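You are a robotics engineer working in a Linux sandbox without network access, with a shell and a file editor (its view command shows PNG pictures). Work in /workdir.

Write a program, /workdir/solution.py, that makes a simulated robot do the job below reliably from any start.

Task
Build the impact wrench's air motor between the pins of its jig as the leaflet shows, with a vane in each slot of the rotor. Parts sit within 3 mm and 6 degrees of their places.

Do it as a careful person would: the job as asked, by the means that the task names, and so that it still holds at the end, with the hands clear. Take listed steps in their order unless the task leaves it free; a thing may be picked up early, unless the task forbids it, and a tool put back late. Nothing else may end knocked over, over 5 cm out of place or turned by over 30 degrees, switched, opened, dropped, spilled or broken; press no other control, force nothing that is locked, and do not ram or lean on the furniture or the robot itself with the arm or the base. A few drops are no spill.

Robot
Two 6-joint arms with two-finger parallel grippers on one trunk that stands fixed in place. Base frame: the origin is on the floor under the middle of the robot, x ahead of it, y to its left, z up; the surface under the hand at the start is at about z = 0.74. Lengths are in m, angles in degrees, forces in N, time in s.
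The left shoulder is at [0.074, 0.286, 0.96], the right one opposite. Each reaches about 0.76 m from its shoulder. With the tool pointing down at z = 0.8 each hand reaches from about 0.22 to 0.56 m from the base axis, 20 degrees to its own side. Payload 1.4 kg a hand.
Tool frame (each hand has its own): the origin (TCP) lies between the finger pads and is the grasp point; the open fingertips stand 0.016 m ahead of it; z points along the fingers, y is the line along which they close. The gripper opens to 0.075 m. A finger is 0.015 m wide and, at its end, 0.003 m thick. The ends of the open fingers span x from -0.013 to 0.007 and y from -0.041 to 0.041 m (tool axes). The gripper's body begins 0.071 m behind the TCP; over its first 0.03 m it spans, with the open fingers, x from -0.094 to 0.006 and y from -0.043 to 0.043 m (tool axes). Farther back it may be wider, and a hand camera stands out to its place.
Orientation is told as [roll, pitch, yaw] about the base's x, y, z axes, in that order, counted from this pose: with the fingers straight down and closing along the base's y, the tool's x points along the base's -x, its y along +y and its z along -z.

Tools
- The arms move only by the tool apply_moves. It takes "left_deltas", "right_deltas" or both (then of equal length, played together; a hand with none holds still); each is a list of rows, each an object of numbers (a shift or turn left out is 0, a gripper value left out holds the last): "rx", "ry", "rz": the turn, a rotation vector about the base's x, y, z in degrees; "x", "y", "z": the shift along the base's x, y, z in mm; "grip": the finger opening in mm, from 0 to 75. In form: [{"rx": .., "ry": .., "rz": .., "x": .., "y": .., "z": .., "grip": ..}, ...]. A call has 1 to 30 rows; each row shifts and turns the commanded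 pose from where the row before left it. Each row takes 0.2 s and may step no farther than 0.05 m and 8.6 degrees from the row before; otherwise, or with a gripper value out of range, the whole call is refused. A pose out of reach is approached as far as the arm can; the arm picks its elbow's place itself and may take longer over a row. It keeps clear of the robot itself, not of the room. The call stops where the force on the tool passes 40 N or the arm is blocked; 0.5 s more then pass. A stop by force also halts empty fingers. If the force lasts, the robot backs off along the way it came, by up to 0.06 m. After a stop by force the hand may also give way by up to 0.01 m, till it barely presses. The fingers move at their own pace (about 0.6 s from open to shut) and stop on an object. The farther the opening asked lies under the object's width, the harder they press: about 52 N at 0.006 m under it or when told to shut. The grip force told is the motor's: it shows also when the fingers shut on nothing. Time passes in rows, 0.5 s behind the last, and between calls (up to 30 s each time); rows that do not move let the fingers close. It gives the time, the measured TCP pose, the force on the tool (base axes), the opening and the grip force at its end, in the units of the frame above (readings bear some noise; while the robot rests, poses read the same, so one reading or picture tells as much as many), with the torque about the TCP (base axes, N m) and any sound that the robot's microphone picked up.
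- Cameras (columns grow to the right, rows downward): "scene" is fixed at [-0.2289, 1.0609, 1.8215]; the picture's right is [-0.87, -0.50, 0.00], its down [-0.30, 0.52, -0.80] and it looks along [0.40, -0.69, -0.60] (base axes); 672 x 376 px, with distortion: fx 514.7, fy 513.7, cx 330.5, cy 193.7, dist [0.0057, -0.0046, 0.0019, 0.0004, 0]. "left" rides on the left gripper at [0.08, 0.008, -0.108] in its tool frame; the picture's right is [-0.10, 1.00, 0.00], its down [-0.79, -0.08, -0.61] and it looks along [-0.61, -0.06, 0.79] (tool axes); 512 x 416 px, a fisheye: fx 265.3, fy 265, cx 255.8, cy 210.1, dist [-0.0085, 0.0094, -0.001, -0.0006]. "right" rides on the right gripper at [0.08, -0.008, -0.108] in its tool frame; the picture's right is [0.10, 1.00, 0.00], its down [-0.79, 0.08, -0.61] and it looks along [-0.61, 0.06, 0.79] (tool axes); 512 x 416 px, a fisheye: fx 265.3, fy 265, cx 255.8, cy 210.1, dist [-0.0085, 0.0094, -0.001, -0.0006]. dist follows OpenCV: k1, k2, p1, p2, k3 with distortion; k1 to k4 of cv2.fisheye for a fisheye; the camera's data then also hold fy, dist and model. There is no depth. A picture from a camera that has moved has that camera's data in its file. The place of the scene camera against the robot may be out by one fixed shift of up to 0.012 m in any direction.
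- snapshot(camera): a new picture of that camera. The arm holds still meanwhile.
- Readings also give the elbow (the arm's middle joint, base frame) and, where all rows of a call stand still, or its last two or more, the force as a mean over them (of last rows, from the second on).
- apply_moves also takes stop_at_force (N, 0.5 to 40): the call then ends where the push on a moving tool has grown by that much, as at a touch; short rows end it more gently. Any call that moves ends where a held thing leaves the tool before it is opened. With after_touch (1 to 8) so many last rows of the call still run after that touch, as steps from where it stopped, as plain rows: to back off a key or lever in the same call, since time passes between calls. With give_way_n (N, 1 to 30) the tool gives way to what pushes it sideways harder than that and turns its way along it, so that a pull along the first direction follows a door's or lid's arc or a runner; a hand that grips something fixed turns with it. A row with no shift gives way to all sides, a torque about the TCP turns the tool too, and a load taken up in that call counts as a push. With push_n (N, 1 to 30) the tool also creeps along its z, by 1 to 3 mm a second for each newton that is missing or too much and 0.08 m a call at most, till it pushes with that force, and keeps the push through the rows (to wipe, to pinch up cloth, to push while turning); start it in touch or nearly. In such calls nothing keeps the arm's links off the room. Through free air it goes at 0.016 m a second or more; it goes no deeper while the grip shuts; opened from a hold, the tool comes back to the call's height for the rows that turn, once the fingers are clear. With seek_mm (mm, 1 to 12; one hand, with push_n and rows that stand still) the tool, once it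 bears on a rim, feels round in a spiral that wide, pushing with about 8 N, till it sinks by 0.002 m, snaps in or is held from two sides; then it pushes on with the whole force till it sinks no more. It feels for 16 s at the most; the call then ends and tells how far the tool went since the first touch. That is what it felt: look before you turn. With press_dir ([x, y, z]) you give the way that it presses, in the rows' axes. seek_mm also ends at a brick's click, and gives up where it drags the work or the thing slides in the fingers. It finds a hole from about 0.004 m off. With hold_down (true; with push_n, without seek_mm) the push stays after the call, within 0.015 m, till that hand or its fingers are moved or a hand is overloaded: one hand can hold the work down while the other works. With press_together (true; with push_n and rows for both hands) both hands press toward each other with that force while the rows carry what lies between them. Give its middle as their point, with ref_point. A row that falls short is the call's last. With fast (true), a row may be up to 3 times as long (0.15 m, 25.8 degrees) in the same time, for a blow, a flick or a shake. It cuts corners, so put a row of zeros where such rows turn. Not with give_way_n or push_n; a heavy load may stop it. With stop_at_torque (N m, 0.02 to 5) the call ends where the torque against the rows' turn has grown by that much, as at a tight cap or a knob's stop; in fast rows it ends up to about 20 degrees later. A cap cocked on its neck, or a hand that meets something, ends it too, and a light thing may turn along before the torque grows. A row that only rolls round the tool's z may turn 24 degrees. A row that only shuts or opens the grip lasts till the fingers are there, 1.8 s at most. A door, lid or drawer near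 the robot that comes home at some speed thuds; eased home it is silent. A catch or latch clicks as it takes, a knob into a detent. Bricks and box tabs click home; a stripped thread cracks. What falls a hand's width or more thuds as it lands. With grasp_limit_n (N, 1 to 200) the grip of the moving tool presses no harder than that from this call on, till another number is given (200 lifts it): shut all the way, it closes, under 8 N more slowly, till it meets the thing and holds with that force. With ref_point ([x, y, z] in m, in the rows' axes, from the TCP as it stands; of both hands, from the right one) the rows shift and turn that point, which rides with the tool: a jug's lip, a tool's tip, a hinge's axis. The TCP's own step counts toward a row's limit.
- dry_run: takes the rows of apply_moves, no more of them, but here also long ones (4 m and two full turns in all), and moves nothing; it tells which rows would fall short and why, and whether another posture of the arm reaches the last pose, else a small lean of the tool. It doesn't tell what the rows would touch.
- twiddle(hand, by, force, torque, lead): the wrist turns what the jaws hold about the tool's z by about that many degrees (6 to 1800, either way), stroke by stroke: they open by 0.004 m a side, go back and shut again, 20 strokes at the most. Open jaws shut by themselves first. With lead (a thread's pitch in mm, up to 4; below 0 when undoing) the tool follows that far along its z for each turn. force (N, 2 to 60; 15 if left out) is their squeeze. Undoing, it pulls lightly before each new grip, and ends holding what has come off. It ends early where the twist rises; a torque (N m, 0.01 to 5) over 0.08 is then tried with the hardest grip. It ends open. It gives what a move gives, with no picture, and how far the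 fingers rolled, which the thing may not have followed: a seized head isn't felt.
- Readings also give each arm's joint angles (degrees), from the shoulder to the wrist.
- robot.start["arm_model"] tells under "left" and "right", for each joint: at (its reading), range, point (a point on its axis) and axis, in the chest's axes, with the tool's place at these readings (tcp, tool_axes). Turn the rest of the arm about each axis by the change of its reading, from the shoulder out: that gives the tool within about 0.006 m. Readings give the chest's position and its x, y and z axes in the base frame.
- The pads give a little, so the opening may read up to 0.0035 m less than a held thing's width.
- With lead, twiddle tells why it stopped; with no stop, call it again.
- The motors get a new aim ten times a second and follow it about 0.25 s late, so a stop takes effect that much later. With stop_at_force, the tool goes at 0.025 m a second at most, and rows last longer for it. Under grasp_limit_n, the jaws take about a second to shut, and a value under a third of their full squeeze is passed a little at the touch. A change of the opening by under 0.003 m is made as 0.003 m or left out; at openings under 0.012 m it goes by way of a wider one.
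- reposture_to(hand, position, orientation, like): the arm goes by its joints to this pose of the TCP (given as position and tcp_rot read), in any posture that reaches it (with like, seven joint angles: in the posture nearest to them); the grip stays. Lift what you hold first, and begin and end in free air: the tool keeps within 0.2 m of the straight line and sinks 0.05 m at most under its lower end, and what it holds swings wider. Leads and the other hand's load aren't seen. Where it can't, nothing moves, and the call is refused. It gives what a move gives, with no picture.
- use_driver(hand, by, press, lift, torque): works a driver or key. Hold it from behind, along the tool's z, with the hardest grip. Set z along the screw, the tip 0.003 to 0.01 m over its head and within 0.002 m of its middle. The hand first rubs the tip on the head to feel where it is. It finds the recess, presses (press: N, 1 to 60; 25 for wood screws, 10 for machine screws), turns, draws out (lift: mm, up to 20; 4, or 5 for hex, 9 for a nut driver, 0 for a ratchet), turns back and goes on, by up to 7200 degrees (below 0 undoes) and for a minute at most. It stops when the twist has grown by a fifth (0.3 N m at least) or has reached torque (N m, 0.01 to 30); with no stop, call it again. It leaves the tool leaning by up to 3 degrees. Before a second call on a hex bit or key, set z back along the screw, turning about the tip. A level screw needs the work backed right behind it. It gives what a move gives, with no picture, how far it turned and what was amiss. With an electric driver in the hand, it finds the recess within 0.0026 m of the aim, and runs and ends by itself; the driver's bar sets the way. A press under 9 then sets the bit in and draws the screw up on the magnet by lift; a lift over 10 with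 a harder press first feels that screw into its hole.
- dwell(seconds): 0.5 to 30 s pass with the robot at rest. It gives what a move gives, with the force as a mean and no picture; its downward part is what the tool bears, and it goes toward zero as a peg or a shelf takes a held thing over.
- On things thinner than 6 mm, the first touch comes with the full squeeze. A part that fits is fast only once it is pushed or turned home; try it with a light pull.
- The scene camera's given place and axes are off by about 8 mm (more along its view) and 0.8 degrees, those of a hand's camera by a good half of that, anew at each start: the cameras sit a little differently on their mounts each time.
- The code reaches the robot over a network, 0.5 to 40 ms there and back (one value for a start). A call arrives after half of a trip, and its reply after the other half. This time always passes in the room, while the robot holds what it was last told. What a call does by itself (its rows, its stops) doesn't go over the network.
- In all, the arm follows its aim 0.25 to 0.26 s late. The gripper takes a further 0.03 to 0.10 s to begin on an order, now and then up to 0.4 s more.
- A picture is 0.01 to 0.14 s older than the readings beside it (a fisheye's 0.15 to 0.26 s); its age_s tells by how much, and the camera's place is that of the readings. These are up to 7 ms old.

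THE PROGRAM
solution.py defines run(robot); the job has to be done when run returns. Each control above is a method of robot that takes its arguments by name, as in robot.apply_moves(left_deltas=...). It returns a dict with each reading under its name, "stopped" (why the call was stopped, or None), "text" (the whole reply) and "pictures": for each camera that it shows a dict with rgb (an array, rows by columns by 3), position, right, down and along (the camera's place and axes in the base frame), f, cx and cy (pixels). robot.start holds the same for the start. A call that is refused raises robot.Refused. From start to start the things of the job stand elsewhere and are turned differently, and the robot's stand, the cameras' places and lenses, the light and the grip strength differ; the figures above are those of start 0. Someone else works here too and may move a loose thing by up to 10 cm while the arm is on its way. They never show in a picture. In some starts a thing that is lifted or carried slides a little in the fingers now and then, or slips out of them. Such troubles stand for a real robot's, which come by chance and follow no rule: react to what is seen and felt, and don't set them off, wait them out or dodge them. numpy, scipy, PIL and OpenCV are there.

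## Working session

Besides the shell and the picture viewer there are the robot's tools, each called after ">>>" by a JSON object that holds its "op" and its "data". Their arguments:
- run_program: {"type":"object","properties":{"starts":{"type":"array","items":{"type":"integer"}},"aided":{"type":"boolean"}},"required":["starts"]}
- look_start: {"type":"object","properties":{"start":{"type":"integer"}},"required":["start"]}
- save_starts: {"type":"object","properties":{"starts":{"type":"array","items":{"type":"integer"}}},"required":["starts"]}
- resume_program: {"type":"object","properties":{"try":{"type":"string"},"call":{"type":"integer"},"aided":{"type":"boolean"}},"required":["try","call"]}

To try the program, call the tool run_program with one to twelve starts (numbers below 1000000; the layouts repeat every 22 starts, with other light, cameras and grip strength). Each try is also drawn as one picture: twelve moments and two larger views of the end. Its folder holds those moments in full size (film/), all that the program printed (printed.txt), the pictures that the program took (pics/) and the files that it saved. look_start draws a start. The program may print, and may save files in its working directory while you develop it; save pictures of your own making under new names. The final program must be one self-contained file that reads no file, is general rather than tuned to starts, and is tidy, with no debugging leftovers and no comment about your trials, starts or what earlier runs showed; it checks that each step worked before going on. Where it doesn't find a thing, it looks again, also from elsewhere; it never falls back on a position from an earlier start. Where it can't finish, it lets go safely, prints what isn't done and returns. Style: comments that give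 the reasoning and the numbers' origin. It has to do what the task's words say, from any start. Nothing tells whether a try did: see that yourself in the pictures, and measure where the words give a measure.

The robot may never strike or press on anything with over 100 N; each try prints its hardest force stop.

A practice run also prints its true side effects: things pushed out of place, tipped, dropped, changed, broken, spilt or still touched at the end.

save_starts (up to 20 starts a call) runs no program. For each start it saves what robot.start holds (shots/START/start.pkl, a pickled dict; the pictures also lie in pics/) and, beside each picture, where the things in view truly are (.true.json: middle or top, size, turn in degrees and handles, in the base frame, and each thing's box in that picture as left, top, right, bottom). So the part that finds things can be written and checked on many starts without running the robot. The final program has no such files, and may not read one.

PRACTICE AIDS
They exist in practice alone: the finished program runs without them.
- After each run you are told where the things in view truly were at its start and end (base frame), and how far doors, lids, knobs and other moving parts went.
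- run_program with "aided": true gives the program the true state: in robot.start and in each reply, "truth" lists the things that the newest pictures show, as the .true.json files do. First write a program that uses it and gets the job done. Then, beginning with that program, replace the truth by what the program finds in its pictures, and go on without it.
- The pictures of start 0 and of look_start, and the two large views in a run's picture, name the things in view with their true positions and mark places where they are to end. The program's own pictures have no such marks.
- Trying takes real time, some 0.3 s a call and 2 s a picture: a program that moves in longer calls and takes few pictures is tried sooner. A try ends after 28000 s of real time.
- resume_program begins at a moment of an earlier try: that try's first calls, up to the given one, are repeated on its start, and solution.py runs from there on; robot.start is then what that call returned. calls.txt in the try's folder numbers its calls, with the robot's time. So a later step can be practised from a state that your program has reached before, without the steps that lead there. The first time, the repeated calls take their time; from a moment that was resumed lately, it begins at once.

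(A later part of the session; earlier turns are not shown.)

```bash
cd /workdir && cat src/10_geom.py src/20_shapes.py src/25_parts.py
```

```text
from functools import cached_property

import cv2
import numpy as np
from scipy.spatial import ConvexHull
from scipy.spatial.transform import Rotation

# ---------------------------------------------------------------- geometry (mm, degrees)

EX, EY, EZ = np.eye(3)


def unit(v):
    return v / np.maximum(np.linalg.norm(v, axis=-1, keepdims=True), 1e-12)


def turn(vector):
    """Rotation matrix of a rotation vector in degrees."""
    return Rotation.from_rotvec(vector, degrees=True).as_matrix()


def turn_of(matrix):
    return Rotation.from_matrix(matrix).as_rotvec(degrees=True)


def turn_onto(a, b):
    """The smallest rotation that takes direction a to direction b."""
    axis = np.cross(a, b)
    return turn(unit(axis) * np.degrees(np.arctan2(np.linalg.norm(axis), a @ b)))


def heading(v):
    return np.degrees(np.arctan2(v[1], v[0]))


def level(angle):
    """The level unit vector with this heading."""
    return np.array([np.cos(np.radians(angle)), np.sin(np.radians(angle)), 0.0])


def wrap(angle, period=360.0):
    return (angle + period / 2) % period - period / 2


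class Pose:
    """A rigid transform; `pose @ points` maps them from its own frame to its parent's."""

    def __init__(self, p=(0, 0, 0), R=np.eye(3)):
        self.p, self.R = np.array(p, float), np.array(R, float)

    def __matmul__(self, other):
        if isinstance(other, Pose):
            return Pose(self.R @ other.p + self.p, self.R @ other.R)
        return np.asarray(other, float) @ self.R.T + self.p

    def inv(self):
        return Pose(-self.R.T @ self.p, self.R.T)

    def moved(self, shift=(0, 0, 0), by=(0, 0, 0)):
        """Shifted, and turned about its own origin, both along the parent's axes."""
        return Pose(self.p + shift, turn(by) @ self.R)

    def minus(self, other):
        """The shift and the turn that lead from `other` to this pose, as six numbers."""
        return np.r_[self.p - other.p, turn_of(self.R @ other.R.T)]

    @property
    def yaw(self):
        return heading((turn_onto(self.R[:, 2], EZ) @ self.R)[:, 0])

    @property
    def tilt(self):
        return np.degrees(np.arccos(np.clip(self.R[2, 2], -1, 1)))


def upright(p, yaw=0.0):
    return Pose(p, turn(EZ * yaw))


# ---------------------------------------------------------------- shapes: edges to look for, solids that hide them and are in the way

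class Round:
    """A solid cylinder or a tube along z."""

    def __init__(self, radius, z0, z1, centre=(0, 0), bore=0.0, bore_centre=(0, 0)):
        self.radius, self.z0, self.z1, self.bore = radius, z0, z1, bore
        self.centre, self.bore_centre = np.array(centre, float), np.array(bore_centre, float)
        self.points = np.vstack([arc(radius, z, step=7, centre=centre)[:, :3] for z in np.linspace(z0, z1, int((z1 - z0) / 10) + 2)])

    def gap(self, points):
        """About how far points lie outside."""
        sideways = np.linalg.norm(points[..., :2] - self.centre, axis=-1) - self.radius
        if self.bore:
            sideways = np.maximum(sideways, self.bore - np.linalg.norm(points[..., :2] - self.bore_centre, axis=-1))
        return np.maximum(sideways, np.maximum(self.z0 - points[..., 2], points[..., 2] - self.z1))

    def hides(self, points, eye, grow):
        step = eye - points

        def span(radius, centre):
            """The stretch of point + t * step that lies within this radius."""
            o, d = points[:, :2] - centre, step[:, :2]
            a = (d * d).sum(1) + 1e-9
            mid = -(o * d).sum(1) / a
            half = mid ** 2 - ((o * o).sum(1) - radius ** 2) / a
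            half = np.where(half > 0, np.sqrt(np.abs(half)), -1.0)
            return mid - half, mid + half

        dz = np.where(np.abs(step[:, 2]) < 1e-6, 1e-6, step[:, 2])
        ta, tb = (self.z0 - grow - points[:, 2]) / dz, (self.z1 + grow - points[:, 2]) / dz
        t0, t1 = span(self.radius + grow, self.centre)
        t0 = np.maximum(np.maximum(t0, np.minimum(ta, tb)), 0)
        t1 = np.minimum(np.minimum(t1, np.maximum(ta, tb)), 1)
        hit = t0 < t1
        if self.bore:
            b0, b1 = span(self.bore - grow, self.bore_centre)
            hit &= (t0 < b0) | (t1 > b1)
        return hit


class Hull:
    """The convex hull of some corners."""

    def __init__(self, corners):
        hull = ConvexHull(corners)
        self.corners, self.planes = hull.points, np.unique(hull.equations.round(6), axis=0)
        self.sides = {tuple(sorted(pair)) for face in hull.simplices for pair in zip(face, np.roll(face, 1))}

    @property
    def points(self):
        ends = self.corners[np.array(list(self.sides))]
        between = [np.linspace(a, b, min(4, int(np.linalg.norm(b - a) / 25)) + 2)[1:-1] for a, b in ends]
        return np.vstack([self.corners] + between)

    def gap(self, points):
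        return (points @ self.planes[:, :3].T + self.planes[:, 3]).max(-1)

    def hides(self, points, eye, grow):
        outside = points @ self.planes[:, :3].T + self.planes[:, 3] - grow
        rate = (eye - points) @ self.planes[:, :3].T
        t = -outside / np.where(np.abs(rate) < 1e-9, 1e-9, rate)
        return np.where(rate < 0, t, 0).max(1).clip(0) < np.where(rate >= 0, t, 1).min(1).clip(None, 1)


def block(x0, x1, y0, y1, z0, z1):
    return Hull([(x, y, z) for x in (x0, x1) for y in (y0, y1) for z in (z0, z1)])


# An edge is sampled as rows of seven numbers: a point, the edge's direction, and its kind.
# The kind tells what is known of its two sides: seen from the camera, the side to the left
# of the direction is the brighter, the bluer, ... one. (Weights of red, green and blue.)
ANY, BRIGHT, DARK, BLUE, RED, NOT_GREEN = range(6)
KINDS = unit(np.array([(0, 0, 0), (1, 1, 1), (-1, -1, -1), (-0.3, -0.7, 1), (1, -0.8, -0.2), (0.7, -1, 0.3)], np.float32))


def line(a, b, kind=ANY, step=2.0, margin=0.6):
    a, b = np.array(a, float), np.array(b, float)
    length = np.linalg.norm(b - a)
    count = max(2, int(round(length / step)))
    s = np.linspace(margin, length - margin, count)
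    return np.c_[a + np.outer(s, (b - a) / length), np.tile(np.r_[(b - a) / length, kind], (count, 1))]


def path(corners, kind=ANY, step=2.0):
    return np.vstack([line(a, b, kind, step) for a, b in zip(corners, corners[1:])])


def rectangle(x0, x1, y0, y1, z, kind=ANY, step=2.0):
    """Counter-clockwise from above, so that the kind tells of the inside; likewise for arcs."""
    return path([(x0, y0, z), (x1, y0, z), (x1, y1, z), (x0, y1, z), (x0, y0, z)], kind, step)


def arc(radius, z, kind=ANY, first=0.0, last=360.0, step=2.0, centre=(0, 0)):
    count = max(3, int(np.radians(last - first) * radius / step))
    a = np.radians(first + (last - first) * (np.arange(count) + 0.5) / count)
    c, s = np.cos(a), np.sin(a)
    return np.c_[centre[0] + radius * c, centre[1] + radius * s, z + 0 * a, -s, c, 0 * a, kind + 0 * a]


def flanks(radius, z0, z1, eye, kind=ANY, step=2.0, centre=(0, 0)):
    """The two outlines of a cylinder's side as seen from `eye`."""
    to_eye = eye[:2] - centre
    distance = np.linalg.norm(to_eye)
    if distance < 1.2 * radius:
        return np.zeros((0, 7))
    spread = np.degrees(np.arccos(radius / distance))
    left, right = (np.r_[centre, 0] + radius * level(heading(to_eye) + side * spread) for side in (-1, 1))
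    return np.vstack([line(left + EZ * z1, left + EZ * z0, kind, step), line(right + EZ * z0, right + EZ * z1, kind, step)])


def placed(edges, pose):
    return np.c_[pose @ edges[:, :3], edges[:, 3:6] @ pose.R.T, edges[:, 6]]


def on_table(shape, pose):
    """The pose raised or lowered till the shape rests on the table."""
    return pose.moved(-EZ * (pose @ shape.points)[:, 2].min())


def spun(edges, angles):
    """Copies of some edges, turned about z."""
    return np.vstack([placed(edges, upright((0, 0, 0), a)) for a in angles])


# ---------------------------------------------------------------- the things, as measured in close-up pictures
# Each stands upright in its own frame, with the origin in the middle of its underside.

def facing(eye, radius, centre=(0, 0)):
    """The headings between which a cylinder's side faces the eye."""
    to_eye = eye[:2] - centre
    spread = np.degrees(np.arccos(min(0.99, radius / max(np.linalg.norm(to_eye), 1e-6))))
    return heading(to_eye) - spread, heading(to_eye) + spread


def off_slots(edges, count, half_width):
    """Without the samples that fall into one of `count` radial slots, the first of which lies along x."""
    angle = wrap(np.degrees(np.arctan2(edges[:, 1], edges[:, 0])), 360 / count)
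    return edges[np.hypot(edges[:, 0], edges[:, 1]) * np.abs(np.sin(np.radians(angle))) > half_width + 0.5]


class Shape:
    """`solids` make up a thing's body. `outline` gives the edges that stay put when a round thing
    turns about its axis, `marks` those that go round with it; it looks the same every SYMMETRY degrees."""
    SYMMETRY = None

    @cached_property
    def points(self):
        return np.vstack([solid.points for solid in self.solids])

    def gap(self, points):
        return np.min([solid.gap(points) for solid in self.solids], axis=0)

    def edges(self, eye):
        return np.vstack([self.outline(eye), self.marks(eye)])

    def steepness(self, eye):
        """The sine of the angle at which the eye looks down on the top."""
        return unit(eye - EZ * self.HEIGHT)[2]


class Only(Shape):
    """A shape with some of its edges."""

    def __init__(self, shape, edges):
        self.solids, self.edges = shape.solids, edges


class Hand(Shape):
    """The gripper in the tool frame, at one opening; `whole` adds what its own camera never sees."""

    def __init__(self, opening, whole=False):
        self.half = opening / 2
        self.solids = [block(-98, 8, -62, 62, -140, -55)]
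        for side in (1, -1):
            ends = [(6.5, 16, 2.7), (-6.5, 16, 2.7), (6.5, -10, 7.2), (-26, -10, 7.2)]
            roots = [(6.5, -10, 7.2), (-26, -10, 7.2), (6.5, -50, 23.5), (-58, -37, 18), (6.5, -62, 23.5), (-88, -62, 23.5)]
            for corners in (ends, roots):
                self.solids.append(Hull([(x, side * (self.half + y), z) for x, z, thick in corners for y in (0, thick)]))
        if whole:
            camera = Pose((80, 0, -108), turn(EY * -37.6)) @ block(-16, 16, -26, 26, -30, 5).corners
            self.solids += [Hull(np.vstack([camera, block(0, 8, -26, 26, -150, -120).corners])), block(-85, -5, -40, 40, -240, -140)]

    def edges(self, eye):
        """The fingers' outlines: their outer edge on the camera's side, the tip, and the far edge of the pad."""
        outer = [(6.5, 22.1, -46), (6.5, 7.2, -10), (6.5, 2.65, 15.8), (6.5, 0.45, 15.8)]
        inner = [(-7.0, 0.45, 15), (-20, 0.45, 0), (-33, 0.45, -20)]
        return np.vstack([path([(x, side * (self.half + y), z) for x, y, z in corners[::side]], DARK)
                          for side in (1, -1) for corners in (outer, inner)])


class Jig(Shape):
    """The blue plate with its seat; the two pins stand on the y axis. FOOT and BRIM are where its chamfered edges show."""
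    NAME = "jig"
    HALF_X, HALF_Y, FOOT, BASE = 42.2, 50.15, 1.4, 5.8
    SEAT_R, BRIM, SEAT, HOLE_R = 29.1, 14.5, 16.0, 6.8
    SCREW_X, SCREW_Y, SCREW_Z, SCREW_R = 34.2, 42.25, 8.7, 3.9
    LABEL_0, LABEL_1, LABEL_Y = -40.5, -30.8, 26.3
    PIN_Y, PIN_R, PIN_TOP = 25.6, 1.85, 84.5

    def __init__(self):
        self.solids = [block(-self.HALF_X, self.HALF_X, -self.HALF_Y, self.HALF_Y, 0, self.BASE),
                       Round(self.SEAT_R, 0, self.BRIM, bore=self.HOLE_R)]
        self.solids += [Round(self.PIN_R, 0, self.PIN_TOP, (0, y)) for y in (-self.PIN_Y, self.PIN_Y)]

    def edges(self, eye):
        rim = rectangle(-self.HALF_X, self.HALF_X, -self.HALF_Y, self.HALF_Y, self.FOOT, BLUE, 2.5)
        rim[np.cross(rim[:, 3:6], eye - rim[:, :3])[:, 2] > 0, 2] = self.BASE  # far sides show their upper edge
        out = [rim, rectangle(self.LABEL_0, self.LABEL_1, -self.LABEL_Y, self.LABEL_Y, self.BASE, BRIGHT, 2.5),
               arc(self.SEAT_R, self.BRIM, step=3), arc(self.HOLE_R, self.BRIM, DARK)]
        out += [arc(self.SCREW_R, self.SCREW_Z, BRIGHT, centre=(a * self.SCREW_X, b * self.SCREW_Y))
                for a in (-1, 1) for b in (-1, 1)]
        out += [flanks(self.PIN_R, self.SEAT + 2, self.PIN_TOP - 3, eye, step=2.5, centre=(0, y))
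                for y in (-self.PIN_Y, self.PIN_Y)]
        return np.vstack(out)


class Ring(Shape):
    """What the end plates and the cylinder share: a round outside with two notches on the x axis.
    RADIUS is where the chamfered rims show, LIP where the notches' edges do."""
    RADIUS, LIP, NOTCH_R, NOTCH_HALF = 27.0, 27.45, 23.0, 2.5
    SYMMETRY, BORE_AT = 180, (0.0, 0.0)

    def __init__(self):
        self.solids = [Round(self.RADIUS, 0, self.HEIGHT, bore=self.BORE, bore_centre=self.BORE_AT)]

    def outline(self, eye):
        first, last = facing(eye, self.RADIUS)
        rim = [arc(self.RADIUS, self.HEIGHT, self.SHOULDER, first, last), arc(self.RADIUS, 0, self.FOOT, first, last),
               arc(self.RADIUS, self.HEIGHT, self.BACK, last, first + 360), flanks(self.RADIUS, 0, self.HEIGHT, eye, self.FOOT)]
        rim = off_slots(np.vstack(rim), 2, self.NOTCH_HALF)
        return np.vstack([rim, self.face()]) if self.steepness(eye) > 0.17 else rim  # a glancing view shows no details of the top

    def marks(self, eye):
        r, y, z = self.NOTCH_R, self.NOTCH_HALF, self.HEIGHT
        x = np.sqrt(self.LIP ** 2 - y ** 2)
        notch = [path([(x, y, z), (r, y, z), (r, -y, z), (x, -y, z)], self.NOTCH, 0.9),
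                 line((x, y, 0), (x, y, z), self.NOTCH), line((x, -y, z), (x, -y, 0), self.NOTCH)]
        return spun(np.vstack(notch), (0, 180))


class BlackPlate(Ring):
    NAME, HEIGHT, BORE, LIP = "black end plate", 11.5, 4.9, 27.0
    BACK, SHOULDER, FOOT, NOTCH = DARK, BRIGHT, DARK, ANY
    SHRUNK = 0.98  # at a glancing view it mirrors its surroundings all along its outline, and looks this much smaller

    def __init__(self):
        self.solids = [Round(self.SHRUNK * self.RADIUS, 0, self.HEIGHT, bore=self.BORE)]

    def face(self):
        return arc(self.BORE, self.HEIGHT, step=1.5)

    def edges(self, eye):
        edges, middle = super().edges(eye), EZ * self.HEIGHT / 2
        edges[:, :3] = middle + (edges[:, :3] - middle) * np.interp(self.steepness(eye), [0.14, 0.38], [self.SHRUNK, 1])
        return edges


class BronzePlate(Ring):
    NAME, HEIGHT, BORE, SEAL_IN, SEAL_OUT = "bronze end plate", 12.0, 5.75, 8.14, 12.13
    BACK, SHOULDER, FOOT, NOTCH = NOT_GREEN, BRIGHT, NOT_GREEN, DARK

    def face(self):
        return np.vstack([arc(self.BORE, self.HEIGHT, DARK), arc(self.SEAL_IN, self.HEIGHT, BRIGHT),
                          arc(self.SEAL_OUT, self.HEIGHT, DARK)])


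class Cylinder(Ring):
    """Its bore is off the middle, so that the rotor touches the thick wall."""
    NAME, HEIGHT, BORE, BORE_AT, SYMMETRY = "cylinder", 40.0, 21.15, (0.0, 3.0), 360
    BACK, SHOULDER, FOOT, NOTCH = ANY, BRIGHT, DARK, DARK

    def face(self):
        return np.zeros((0, 7))

    def marks(self, eye):
        return np.vstack([super().marks(eye), arc(self.BORE, self.HEIGHT - 0.5, DARK, centre=self.BORE_AT),
                          arc(self.BORE, 0, BRIGHT, centre=self.BORE_AT)])


class Rotor(Shape):
    """The origin is under the slotted body; the stub hangs below it, the splined shaft stands on it."""
    NAME, SYMMETRY = "rotor", 60
    RADIUS, HEIGHT, SLOT_R, SLOT_HALF = 18.0, 40.0, 6.4, 1.85
    SHAFT_R, SHAFT_TOP, STUB_R, STUB = 5.0, 60.6, 4.5, 11.0

    def __init__(self):
        self.solids = [Round(self.RADIUS, 0, self.HEIGHT), Round(self.SHAFT_R, 0, self.SHAFT_TOP),
                       Round(self.STUB_R, -self.STUB, 0)]

    def ends(self, eye):
        return np.vstack([flanks(self.SHAFT_R - 0.3, self.HEIGHT, self.SHAFT_TOP, eye), arc(self.SHAFT_R, self.SHAFT_TOP, step=1.5),
                          flanks(self.STUB_R, -self.STUB, 0, eye), arc(self.STUB_R, -self.STUB, step=1.5)])

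    def rims(self):
        return off_slots(np.vstack([arc(self.RADIUS, self.HEIGHT), arc(self.RADIUS, 0)]), 6, self.SLOT_HALF)

    def outline(self, eye):
        return np.vstack([self.rims(), flanks(self.RADIUS, 0, self.HEIGHT, eye), self.ends(eye)])

    def edges(self, eye):
        """Without the flanks: they mirror what is behind them, and the nearest slot would be taken for them."""
        return np.vstack([self.rims(), self.ends(eye), self.marks(eye)])

    def marks(self, eye):
        r, y, z = self.SLOT_R, self.SLOT_HALF, self.HEIGHT
        x = np.sqrt(self.RADIUS ** 2 - y ** 2)
        mouth = lambda height: [(x, y, height), (r, y, height), (r, -y, height), (x, -y, height)]
        # An end face shows its slots the less, the more glancing the view; the lower one lies in the shade.
        slot = [line((x, y, 0), (x, y, z), ANY), line((x, -y, z), (x, -y, 0), ANY)]
        steepness = self.steepness(eye)
        if steepness > 0.2:
            slot.append(path(mouth(z), DARK, max(1.2, 0.22 / steepness ** 2)))
        elif unit(eye)[2] < -0.4:
            slot.append(path(mouth(0)[::-1], ANY, 4))
        slots = spun(np.vstack(slot), range(0, 360, 60))
        # A slot seen from the side is too narrow to show both of its edges.
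        aslant = (unit(slots[:, :2]) * unit(eye[:2] - slots[:, :2])).sum(1) < 0.35
        return slots[~(aslant & (np.abs(slots[:, 5]) > 0.5))]


class Vane(Shape):
    """Wide along x, thin along y."""
    NAME = "vane"
    HALF_X, HALF_Y, HEIGHT = 5.5, 1.5, 40.0

    def __init__(self):
        self.solids = [block(-self.HALF_X, self.HALF_X, -self.HALF_Y, self.HALF_Y, 0, self.HEIGHT)]

    def edges(self, eye):
        return box_outline((self.HALF_X, self.HALF_Y, self.HEIGHT), eye, RED, 1.2)


def box_outline(size, eye, kind, step):
    """The edges of a box (half length, half width, height) at which a seen face meets an unseen one."""
    half, middle = np.array(size) * [1, 1, 0.5], EZ * size[2] / 2
    seen = lambda normal: normal @ (eye - middle) > np.abs(normal) @ half
    out = []
    for front in np.vstack([np.eye(3), -np.eye(3)]):
        for back in np.vstack([np.eye(3), -np.eye(3)]):
            if front @ back == 0 and seen(front) and not seen(back):
                along = np.cross(front, back)
                out.append(line(middle + (front + back - along) * half, middle + (front + back + along) * half, kind, step))
    return np.vstack(out)


class Rack(Shape):
    """The wooden block: six slots that hold a vane each, wide along x, and a hole for the rotor's stub.
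    With `vanes`, the vanes in these slots count as part of it."""
    NAME = "rack"
    HALF_X, HALF_Y, HEIGHT, HOLE = 52.0, 82.0, 18.0, (0.0, 48.0)
    SLOTS = [np.array([x, y, 4.0]) for x in (35, 0, -35) for y in (-62, -17)]

    def __init__(self, vanes=()):
        self.vanes = vanes
        self.solids = [block(-self.HALF_X, self.HALF_X, -self.HALF_Y, self.HALF_Y, 0, self.HEIGHT)]
        self.solids += [Hull(Vane().solids[0].corners + slot) for slot in vanes]

    def edges(self, eye):
        top = rectangle(-self.HALF_X, self.HALF_X, -self.HALF_Y, self.HALF_Y, self.HEIGHT, BRIGHT, 4)
        near = np.cross(top[:, 3:6], eye - top[:, :3])[:, 2] < 0
        vanes = [placed(Vane().edges(eye - slot), Pose(slot))[::2] for slot in self.vanes]
        return np.vstack([box_outline((self.HALF_X, self.HALF_Y, self.HEIGHT), eye, RED, 4), top[near], *vanes])


class Leaflet(Shape):
    """The card behind the jig, which leans back by 27 degrees. Others stand in a row with it, so it is
    taken as a long wall; the origin lies on its front foot."""
    NAME = "leaflet"

    def __init__(self):
        self.solids = [Hull([(x, y, z) for x, z in ((0, 0), (135, 265), (150, 0)) for y in (-450, 650)])]

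    def edges(self, eye):
        return line(EY * 170, EY * -110, NOT_GREEN, 3)
```

```bash
cd /workdir && cat src/30_view.py src/40_chain.py
```

```text
# ---------------------------------------------------------------- pictures

class View:
    """One picture of a hand camera (a fisheye), and the camera's pose."""

    def __init__(self, picture):
        self.rgb = np.asarray(picture["rgb"]).astype(np.float32)
        # The square root evens out the contrast of edges in dark and in bright places.
        self.tone = cv2.GaussianBlur(16 * np.sqrt(self.rgb + 8), (0, 0), 0.7)
        self.slopes = [cv2.Sobel(self.tone, -1, *d, scale=0.125) for d in ((1, 0), (0, 1))]
        self.focal = np.array([picture["f"], picture.get("fy", picture["f"])], float)
        self.middle = np.array([picture["cx"], picture["cy"]], float)
        self.lens = np.r_[np.asarray(picture["dist"], float)[3::-1], 1.0]
        axes = np.column_stack([picture["right"], picture["down"], picture["along"]])
        self.told = Pose(1000 * np.asarray(picture["position"]), Rotation.from_matrix(axes).as_matrix())
        self.pose, self.tool, self.hand, self.anchored = self.told, None, [], False

    def place(self, tool, mount, carried):
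        """Sets where the tool was; `carried` lists the (shape, pose) of what rode on it."""
        self.tool, self.pose = tool, tool @ mount
        self.hand = [(shape, tool @ pose) for shape, pose in carried]

    @cached_property
    def colours(self):
        """Logarithms of red to green, of blue to green, and of green, each counted from the green table's.
        That takes out the light and the camera's cast."""
        red, green, blue = np.log(cv2.GaussianBlur(self.rgb, (0, 0), 0.8) + 6).transpose(2, 0, 1)
        colours = np.stack([red - green, blue - green, green], -1)
        lit = colours[green > np.median(green)]
        greenness = -np.maximum(lit[:, 0], lit[:, 1])
        return colours - np.median(lit[greenness > np.percentile(greenness, 80)], axis=0)

    def pixels(self, points):
        q = (points - self.pose.p) @ self.pose.R
        r = np.maximum(np.hypot(q[..., 0], q[..., 1]), 1e-9)
        angle = np.arctan2(r, q[..., 2])
        return q[..., :2] * (angle * np.polyval(self.lens, angle ** 2) / r)[..., None] * self.focal + self.middle

    def rays(self, pixels):
        q = (np.asarray(pixels, float) - self.middle) / self.focal
        r = np.maximum(np.linalg.norm(q, axis=-1), 1e-9)
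        angle = r
        for _ in range(4):
            angle = r / np.polyval(self.lens, angle ** 2)
        return np.concatenate([q * (np.sin(angle) / r)[..., None], np.cos(angle)[..., None]], -1) @ self.pose.R.T

    def shows(self, pixels, margin=4):
        """Inside the frame, and inside the lens's image circle (275 px across its radius)."""
        height, width = self.rgb.shape[:2]
        return ((pixels > margin).all(-1) & (pixels < np.array([width, height]) - 1 - margin).all(-1)
                & (np.linalg.norm(pixels - self.middle, axis=-1) < 272 - margin))

    def sample(self, image, pixels):
        flat = pixels.reshape(len(pixels), -1, 2).astype(np.float32)
        values = cv2.remap(image, flat, None, cv2.INTER_CUBIC, borderMode=cv2.BORDER_REPLICATE)
        return values.reshape(pixels.shape[:-1] + image.shape[2:])

    def trace(self, edges):
        """Where edges lie in the picture, and the unit vector from each toward its left side."""
        at = self.pixels(edges[:, :3])
        along = unit(self.pixels(edges[:, :3] + 0.1 * edges[:, 3:6]) - at)
        return at, along[:, ::-1] * [1, -1]

    def per_mm(self, points, directions):
        """How many pixels each point moves along its direction in the picture for 1 mm along x, y and z."""
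        at = self.pixels(points)
        return np.column_stack([((self.pixels(points + 0.1 * e) - at) * directions).sum(1) for e in (EX, EY, EZ)]) / 0.1

    def find_edges(self, at, across, kinds, reach):
        """How far across (px) the nearest clear edge lies from each place, and its contrast."""
        offsets = np.arange(-reach - 1.5, reach + 1.6, 0.5)
        grid = at[:, None] + offsets[None, :, None] * across[:, None]
        along = (across[:, ::-1] * [-1, 1])[:, None]
        profile = sum(self.sample(self.tone, grid + s * along) for s in (-1, 0, 1)) / 3
        slope = contrast(profile[:, 2:] - profile[:, :-2], kinds)
        before, here, after = slope[:, :-2], slope[:, 1:-1], slope[:, 2:]
        offsets = offsets[2:-2]
        merit = np.where((here >= before) & (here > after), here / (here + 10), 0)
        merit = merit * np.exp(-0.5 * (offsets / (0.7 * reach + 0.3)) ** 2)
        best = (np.arange(len(at)), merit.argmax(1))
        bend = np.maximum(2 * here[best] - before[best] - after[best], 1e-6)
        fine = np.clip((after[best] - before[best]) / (2 * bend), -0.5, 0.5)
        return offsets[best[1]] + 0.5 * fine, np.where(merit[best] > 0, here[best], 0)


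def pixels_for(view, point, length):
    """About how many pixels a length spans at this point."""
    return int(np.clip(view.focal[0] * length / np.linalg.norm(point - view.pose.p), 5, 32))


def contrast(change, kinds):
    """How much of a change of colour (edges first, colours last) is of each edge's kind."""
    shape = (-1,) + (1,) * (change.ndim - 2)
    signed = (change * KINDS[kinds.astype(int)].reshape(shape + (3,))).sum(-1)
    return np.where(kinds.reshape(shape) == ANY, np.linalg.norm(change, axis=-1), np.maximum(signed, 0))


def hidden(points, eye, things, grow):
    """Which points one of the (shape, pose) things hides from `eye`."""
    out = np.zeros(len(points), bool)
    for shape, pose in things:
        back = pose.inv()
        local, local_eye = back @ points, back @ eye
        for solid in shape.solids:
            out |= solid.hides(local, local_eye, grow)
    return out


def visible_edges(view, shape, pose, others=()):
    """The edges of a shape (in its own frame) that the camera should see."""
    edges = shape.edges(pose.inv() @ view.pose.p)
    points = pose @ edges[:, :3]
    keep = view.shows(view.pixels(points)) & ~hidden(points, view.pose.p, [(shape, pose)], -0.3)
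    # Other things are taken a little larger, so that their outlines are not mistaken for this one's.
    keep &= ~hidden(points, view.pose.p, view.hand + list(others), 0.8)
    return edges[keep]


def edge_equations(view, edges, origin, reach):
    """For edges placed in the room: how far (px) the picture wants each moved, how the six
    numbers of a move about `origin` do that, and how clear each edge is (0 to 1)."""
    at, across = view.trace(edges)
    offset, strength = view.find_edges(at, across, edges[:, 6], reach)
    slope = view.per_mm(edges[:, :3], across)
    rows = np.c_[slope, np.radians(np.cross(edges[:, :3] - origin, slope))]
    return offset, rows, strength ** 2 / (strength ** 2 + 3.0 ** 2)


def covariance(spread):
    """Of a pose, from six deviations along the room's axes (or a covariance already)."""
    return np.diag(np.square(spread, dtype=float)) if np.ndim(spread) == 1 else spread


def along(shift, by):
    """The covariance of a pose that may be off by this move."""
    return np.outer(np.r_[shift, by], np.r_[shift, by])


class Fit:
    """A pose found in a picture. `score` is the share of the expected edges that were there,
    `count` how many were expected, `information` the inverse covariance that they give."""

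    def __init__(self, pose, score=0.0, count=0, information=np.zeros((6, 6))):
        self.pose, self.score, self.count, self.information = pose, score, count, information


def fit(views, shape, pose, spread, others=(), reaches=(4, 3, 2, 1.5, 1.2), expected=None):
    """Moves a shape till its edges lie on those of a view, or of a list of views.

    `spread` tells how far it may lie from `expected`.
    """
    expected = expected or pose
    prior = np.linalg.inv(covariance(spread))
    for reach in reaches:
        sights = [(view, placed(visible_edges(view, shape, pose, others), pose)) for view in np.atleast_1d(views)]
        equations = [edge_equations(view, edges, pose.p, reach) for view, edges in sights if len(edges) >= 8]
        if not equations:
            return Fit(pose)
        offset, rows, clear = (np.concatenate(parts) for parts in zip(*equations))
        pull, step = prior @ expected.minus(pose), np.zeros(6)
        for scale in (0.6, 0.4, 0.3, 0.3):
            weight = clear / (1 + ((offset - rows @ step) / (scale * reach)) ** 2) ** 2
            # Neighbouring samples err together, so each counts as if good to 1 px only.
            information = rows.T @ (rows * weight[:, None])
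            step = np.linalg.solve(information + prior, rows.T @ (weight * offset) + pull)
        pose = pose.moved(step[:3], step[3:])
    score = np.mean(clear * np.exp(-0.5 * ((offset - rows @ step) / 0.6) ** 2))
    return Fit(pose, score, len(rows), information)


def edge_merits(view, shape, pose, others, radius):
    """How well a shape's edges match when they are shifted in the picture by up to `radius` px (rows, columns), and their middle."""
    edges = placed(visible_edges(view, shape, pose, others), pose)
    if len(edges) < 8:
        return np.zeros((1, 1), np.float32), pose.p
    edges = edges[::max(1, len(edges) // 150)]
    at, across = view.trace(edges)
    gx, gy = view.slopes
    steps = np.arange(-radius, radius + 1)
    u = np.clip(np.round(at[:, 0, None, None]).astype(int) + steps[None, None, :], 0, gx.shape[1] - 1)
    v = np.clip(np.round(at[:, 1, None, None]).astype(int) + steps[None, :, None], 0, gx.shape[0] - 1)
    nx, ny = (across[:, k, None, None, None].astype(np.float32) for k in (0, 1))
    su, sv = gx[v, u], gy[v, u]
    with_it, against = contrast(su * nx + sv * ny, edges[:, 6]), np.linalg.norm(su * ny - sv * nx, axis=3)
    return (np.maximum(with_it - against, 0) / (with_it + 4)).mean(0), edges[:, :3].mean(0)


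def slide_to_edges(view, shape, pose, spread, others, radius, keep):
    """The best few poses among those that differ from `pose` by a shift in the picture, with their merits."""
    merit, middle = edge_merits(view, shape, pose, others, radius)
    peaks = np.argwhere(merit == cv2.dilate(merit, np.ones((5, 5))))
    peaks = peaks[np.argsort(-merit[tuple(peaks.T)])[:keep]]
    rays = view.rays(view.pixels(middle) + peaks[:, ::-1] - len(merit) // 2)
    # Along each ray, the place that the spread makes likeliest.
    weighted = np.linalg.solve(covariance(spread)[:3, :3], rays.T).T
    distances = weighted @ (middle - view.pose.p) / (weighted * rays).sum(1)
    return [Fit(pose.moved(view.pose.p + distance * ray - middle), merit[tuple(peak)]) for distance, ray, peak in zip(distances, rays, peaks)]


def slide_in_views(views, shape, pose):
    """The pose shifted, by up to 24 mm sideways and 12 mm in height, to where its edges match best in all these views."""
    steps = np.arange(-24, 25, 1.5)
    shifts, total = np.stack(np.meshgrid(steps, steps, steps[8:-8]), -1).reshape(-1, 3), 0
    for view in views:
        merit, middle = edge_merits(view, shape, pose, (), pixels_for(view, pose.p, 28))
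        at = np.round(view.pixels(middle + shifts) - view.pixels(middle)).astype(int) + len(merit) // 2
        # The views agree to about 1 mm only.
        merit = np.pad(cv2.dilate(merit, np.ones((3, 3))), 1)
        total = total + merit[tuple(np.clip(at + 1, 0, len(merit) - 1).T[::-1])]
    return Fit(pose.moved(shifts[total.argmax()]), total.max() / len(views))


def best(fits):
    return max(fits, key=lambda found: found.score, default=Fit(Pose()))


def ranked(fits, count):
    return sorted(fits, key=lambda found: -found.score)[:count]


def search(view, shape, poses, spread, others=(), radius=12, keep=2):
    """The best fit that starts within `radius` px of one of these poses."""
    starts = [start for pose in poses for start in slide_to_edges(view, shape, pose, spread, others, radius, keep)]
    rough = [fit(view, shape, start.pose, spread, others, (4, 2.5, 1.5)) for start in ranked(starts, 6)]
    return best(fit(view, shape, found.pose, spread, others, (2.5, 1.5, 1.2, 1.2)) for found in ranked(rough, 3))


def spin_to_marks(view, shape, pose, others, within=180.0, keep=2):
    """The best few of the poses that differ from `pose` by a turn about the shape's axis."""
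    within = min(within, shape.SYMMETRY / 2)
    poses = [pose @ upright((0, 0, 0), angle) for angle in np.arange(-within, within, 3.0)]
    marks = [placed(shape.marks(turned.inv() @ view.pose.p), turned) for turned in poses]
    edges, owner = np.vstack(marks), np.repeat(np.arange(len(poses)), [len(some) for some in marks])
    seen = view.shows(view.pixels(edges[:, :3])) & ~hidden(edges[:, :3], view.pose.p, view.hand + list(others), 0.8)
    seen &= np.concatenate([~hidden(some[:, :3], view.pose.p, [(shape, turned)], -0.3) for some, turned in zip(marks, poses)])
    if not seen.any():
        return [pose]
    offset, strength = view.find_edges(*view.trace(edges[seen]), edges[seen, 6], 2)
    there = strength / (strength + 6) * np.exp(-0.5 * (offset / 1.2) ** 2)
    merit = np.bincount(owner[seen], there, len(poses)) / (np.bincount(owner[seen], minlength=len(poses)) + 10)
    peaks = np.flatnonzero((merit >= np.roll(merit, 1)) & (merit >= np.roll(merit, -1)))
    return [poses[k] for k in peaks[np.argsort(-merit[peaks])[:keep]]]


def locate(view, shape, poses, spread, others=(), radius=12, within=180.0):
    """Like `search`; a round thing may also be turned about its axis by up to `within`."""
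    if not shape.SYMMETRY:
        return search(view, shape, poses, spread, others, radius)
    rough = search(view, Only(shape, shape.outline), poses, spread, others, radius)
    if rough.score < 0.3:
        return rough
    spread = covariance(spread) + along(np.zeros(3), 5 * rough.pose.R[:, 2])
    return best(fit(view, shape, pose, spread, others, (2.5, 2, 1.5, 1.2, 1.2))
                for pose in spin_to_marks(view, shape, rough.pose, others, within))


def measure_mount(picture, told):
    """Where a hand's camera truly sits in the tool frame, from the outlines of the open fingers.

    It is off by some millimetres and tenths of a degree. The fingers are tried at several distances,
    since their two edges are easily mixed up.
    """
    view, hand = View(picture), Hand(OPEN)
    view.pose, hand.solids = told, []
    spread = [4, 4, 4, 0.45, 0.45, 0.45]
    starts = [start for depth in (-10, -5, 0, 5, 10)
              for start in slide_to_edges(view, hand, Pose(depth * told.R[:, 2]), spread, (), 30, 1)]
    found = best(fit(view, hand, start.pose, spread, (), (6, 4, 3, 2, 1.5, 1.2), Pose()) for start in starts)
    return Fit(found.pose.inv() @ told, found.score)


class Plan:
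    """What some views show of the level plane at one height, as a map with 2 mm cells.

    `test` picks out colours; `marked` tells for each cell what share of the views that see it show
    such a colour. A view doesn't see a cell if its line of sight meets something that is known.
    """
    CELL = 2.0

    def __init__(self, views, corner, size, height, known, test):
        x, y = np.meshgrid(*(np.arange(low, low + length, self.CELL) for low, length in zip(corner, size)), indexing="ij")
        self.points = np.stack([x, y, height + 0 * x], -1)
        seeing, marking = np.zeros(x.shape), np.zeros(x.shape)
        for view in views:
            eye, pixels = view.pose.p, view.pixels(self.points)
            feet = eye + (self.points[::2, ::2] - eye) * eye[2] / max(eye[2] - height, 1)
            covered = hidden(feet.reshape(-1, 3), eye, view.hand + known, 2.5).reshape(feet.shape[:2])
            seen = view.shows(pixels) & ~covered.repeat(2, 0).repeat(2, 1)[:len(x), :x.shape[1]]
            seeing += seen
            marking += seen & test(*np.moveaxis(view.sample(view.colours, pixels), -1, 0))
        self.seen, self.marked = seeing > 0, marking / np.maximum(seeing, 1)

    def at(self, cells, points):
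        index = np.round((points[..., :2] - self.points[0, 0, :2]) / self.CELL).astype(int)
        return cells[tuple(np.moveaxis(np.clip(index, 0, np.array(cells.shape) - 1), -1, 0))]

    def share(self, kernel):
        """How much of what is seen of a kernel around each cell is marked; mostly unseen counts as little."""
        weights = (kernel / kernel.sum()).astype(np.float32)
        total = lambda cells: cv2.filter2D(cells.astype(np.float32), -1, weights, borderType=cv2.BORDER_CONSTANT)
        return total(self.marked) / np.maximum(total(self.seen), 0.45)

    def spots(self, shape, yaws, count):
        """Poses on the table at which a shape's footprint is marked and a band around it is not, the clearest first."""
        reach = self.CELL * (np.linalg.norm(shape.points[:, :2], axis=1).max() // self.CELL + 8)
        steps = np.arange(-reach, reach + 1, self.CELL)
        around = np.stack(np.meshgrid(steps, steps, [2.0], indexing="ij"), -1)[:, :, 0]
        gaps = [Hull(shape.points).gap(upright((0, 0, 0), -yaw) @ around) for yaw in yaws]
        merits = np.array([self.share(gap < 0) - 1.3 * self.share((gap > 2) & (gap < 14)) for gap in gaps])
        merit = cv2.GaussianBlur(merits.max(0), (0, 0), 1.5)
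        peaks = np.argwhere((merit == cv2.dilate(merit, np.ones((21, 21)))) & (merit > 0.08))
        return [upright(self.points[i, j] * [1, 1, 0], yaws[merits[:, i, j].argmax()])
                for i, j in peaks[np.argsort(-merit[tuple(peaks.T)])[:count]]]

# ---------------------------------------------------------------- an arm's joints

def angle_about(axis, a, b):
    """The angle from a to b about an axis that is square to both."""
    return np.degrees(np.arctan2((np.cross(a, b) * axis).sum(-1), (a * b).sum(-1)))


class Chain:
    """The arm as the robot tells it: a waist, three parallel joints (shoulder, elbow, wrist),
    a sideways joint, and the tool's roll, whose axes meet."""
    # Close to a straight elbow (14 degrees) the tool lies centimetres from where it is read.
    LEAST_ELBOW = 30.0

    def __init__(self, model, chest):
        used = [0, 1, 3, 4, 5, 6]  # the model lists a seventh joint that these arms lack
        mirrored = np.sign(model["axis"][0][2])  # the left arm counts three of its joints the other way
        signs = np.array([mirrored, 1, 1, 1, mirrored, mirrored])[:, None]
        self.at = np.array(model["at"])[used] * signs[:, 0]
        self.low, self.high = np.sort(np.array(model["range"])[used] * signs).T
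        self.low[2] = self.LEAST_ELBOW
        self.points = chest @ (1000 * np.array(model["point"])[used])
        self.axes = unit(np.array(model["axis"])[used] * signs) @ chest.R.T
        self.tool = chest @ Pose(1000 * np.array(model["tcp"]), Rotation.from_matrix(np.transpose(model["tool_axes"])).as_matrix())
        waist, shoulder, elbow, wrist, sideways, roll = self.points
        centre = roll + (sideways - roll) @ self.axes[5] * self.axes[5]
        self.centre = self.tool.inv() @ centre
        self.shoulder = np.linalg.norm((shoulder - waist)[:2]), shoulder[2]
        self.links = np.linalg.norm([elbow - shoulder, wrist - elbow, centre - wrist], axis=1)
        self.zero = self.at - self._angles(self.tool.p, self.tool.R)

    def forward(self, joints):
        """The tool's pose, and a point on each joint's axis with its direction."""
        pose, points, axes = Pose(), [], []
        for point, axis, R in zip(self.points, self.axes, turn(self.axes * (joints - self.at)[:, None])):
            points.append(pose @ point)
            axes.append(pose.R @ axis)
            pose = pose @ Pose(point - R @ point, R)
        return pose @ self.tool, np.array(points), np.array(axes)

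    def _angles(self, p, R):
        upper, fore, drop = self.links
        centre = p + R @ self.centre - self.points[0] * [1, 1, 0]
        outward = unit(centre * [1, 1, 0])
        across = np.cross(EZ, outward)
        sideways = unit(np.cross(across, R[..., 2]))
        down = np.cross(sideways, across)
        span = centre - drop * down - outward * self.shoulder[0] - EZ * self.shoulder[1]
        length = np.linalg.norm(span, axis=-1)
        bend = np.arccos(np.clip((length ** 2 - upper ** 2 - fore ** 2) / (2 * upper * fore), -1, 1))
        shoulder = angle_about(across, EZ, span) - np.degrees(np.arctan2(fore * np.sin(bend), upper + fore * np.cos(bend)))
        wrist = angle_about(across, -EZ, down) - shoulder - np.degrees(bend)
        return np.stack([angle_about(EZ, EX, outward), shoulder, np.degrees(bend), wrist,
                         angle_about(sideways, down, R[..., 2]), angle_about(R[..., 2], sideways, R[..., 0])], -1)

    def inverse(self, p, R):
        """The joint angles for one tool pose or for many; a pose too far away gets a straight elbow."""
        middle = (self.low + self.high) / 2
        return middle + wrap(self.zero + self._angles(p, R) - middle)

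    def room(self, joints):
        """How many degrees are left to the nearest end of a joint's range."""
        return np.minimum(joints - self.low, self.high - joints).min(-1)
```

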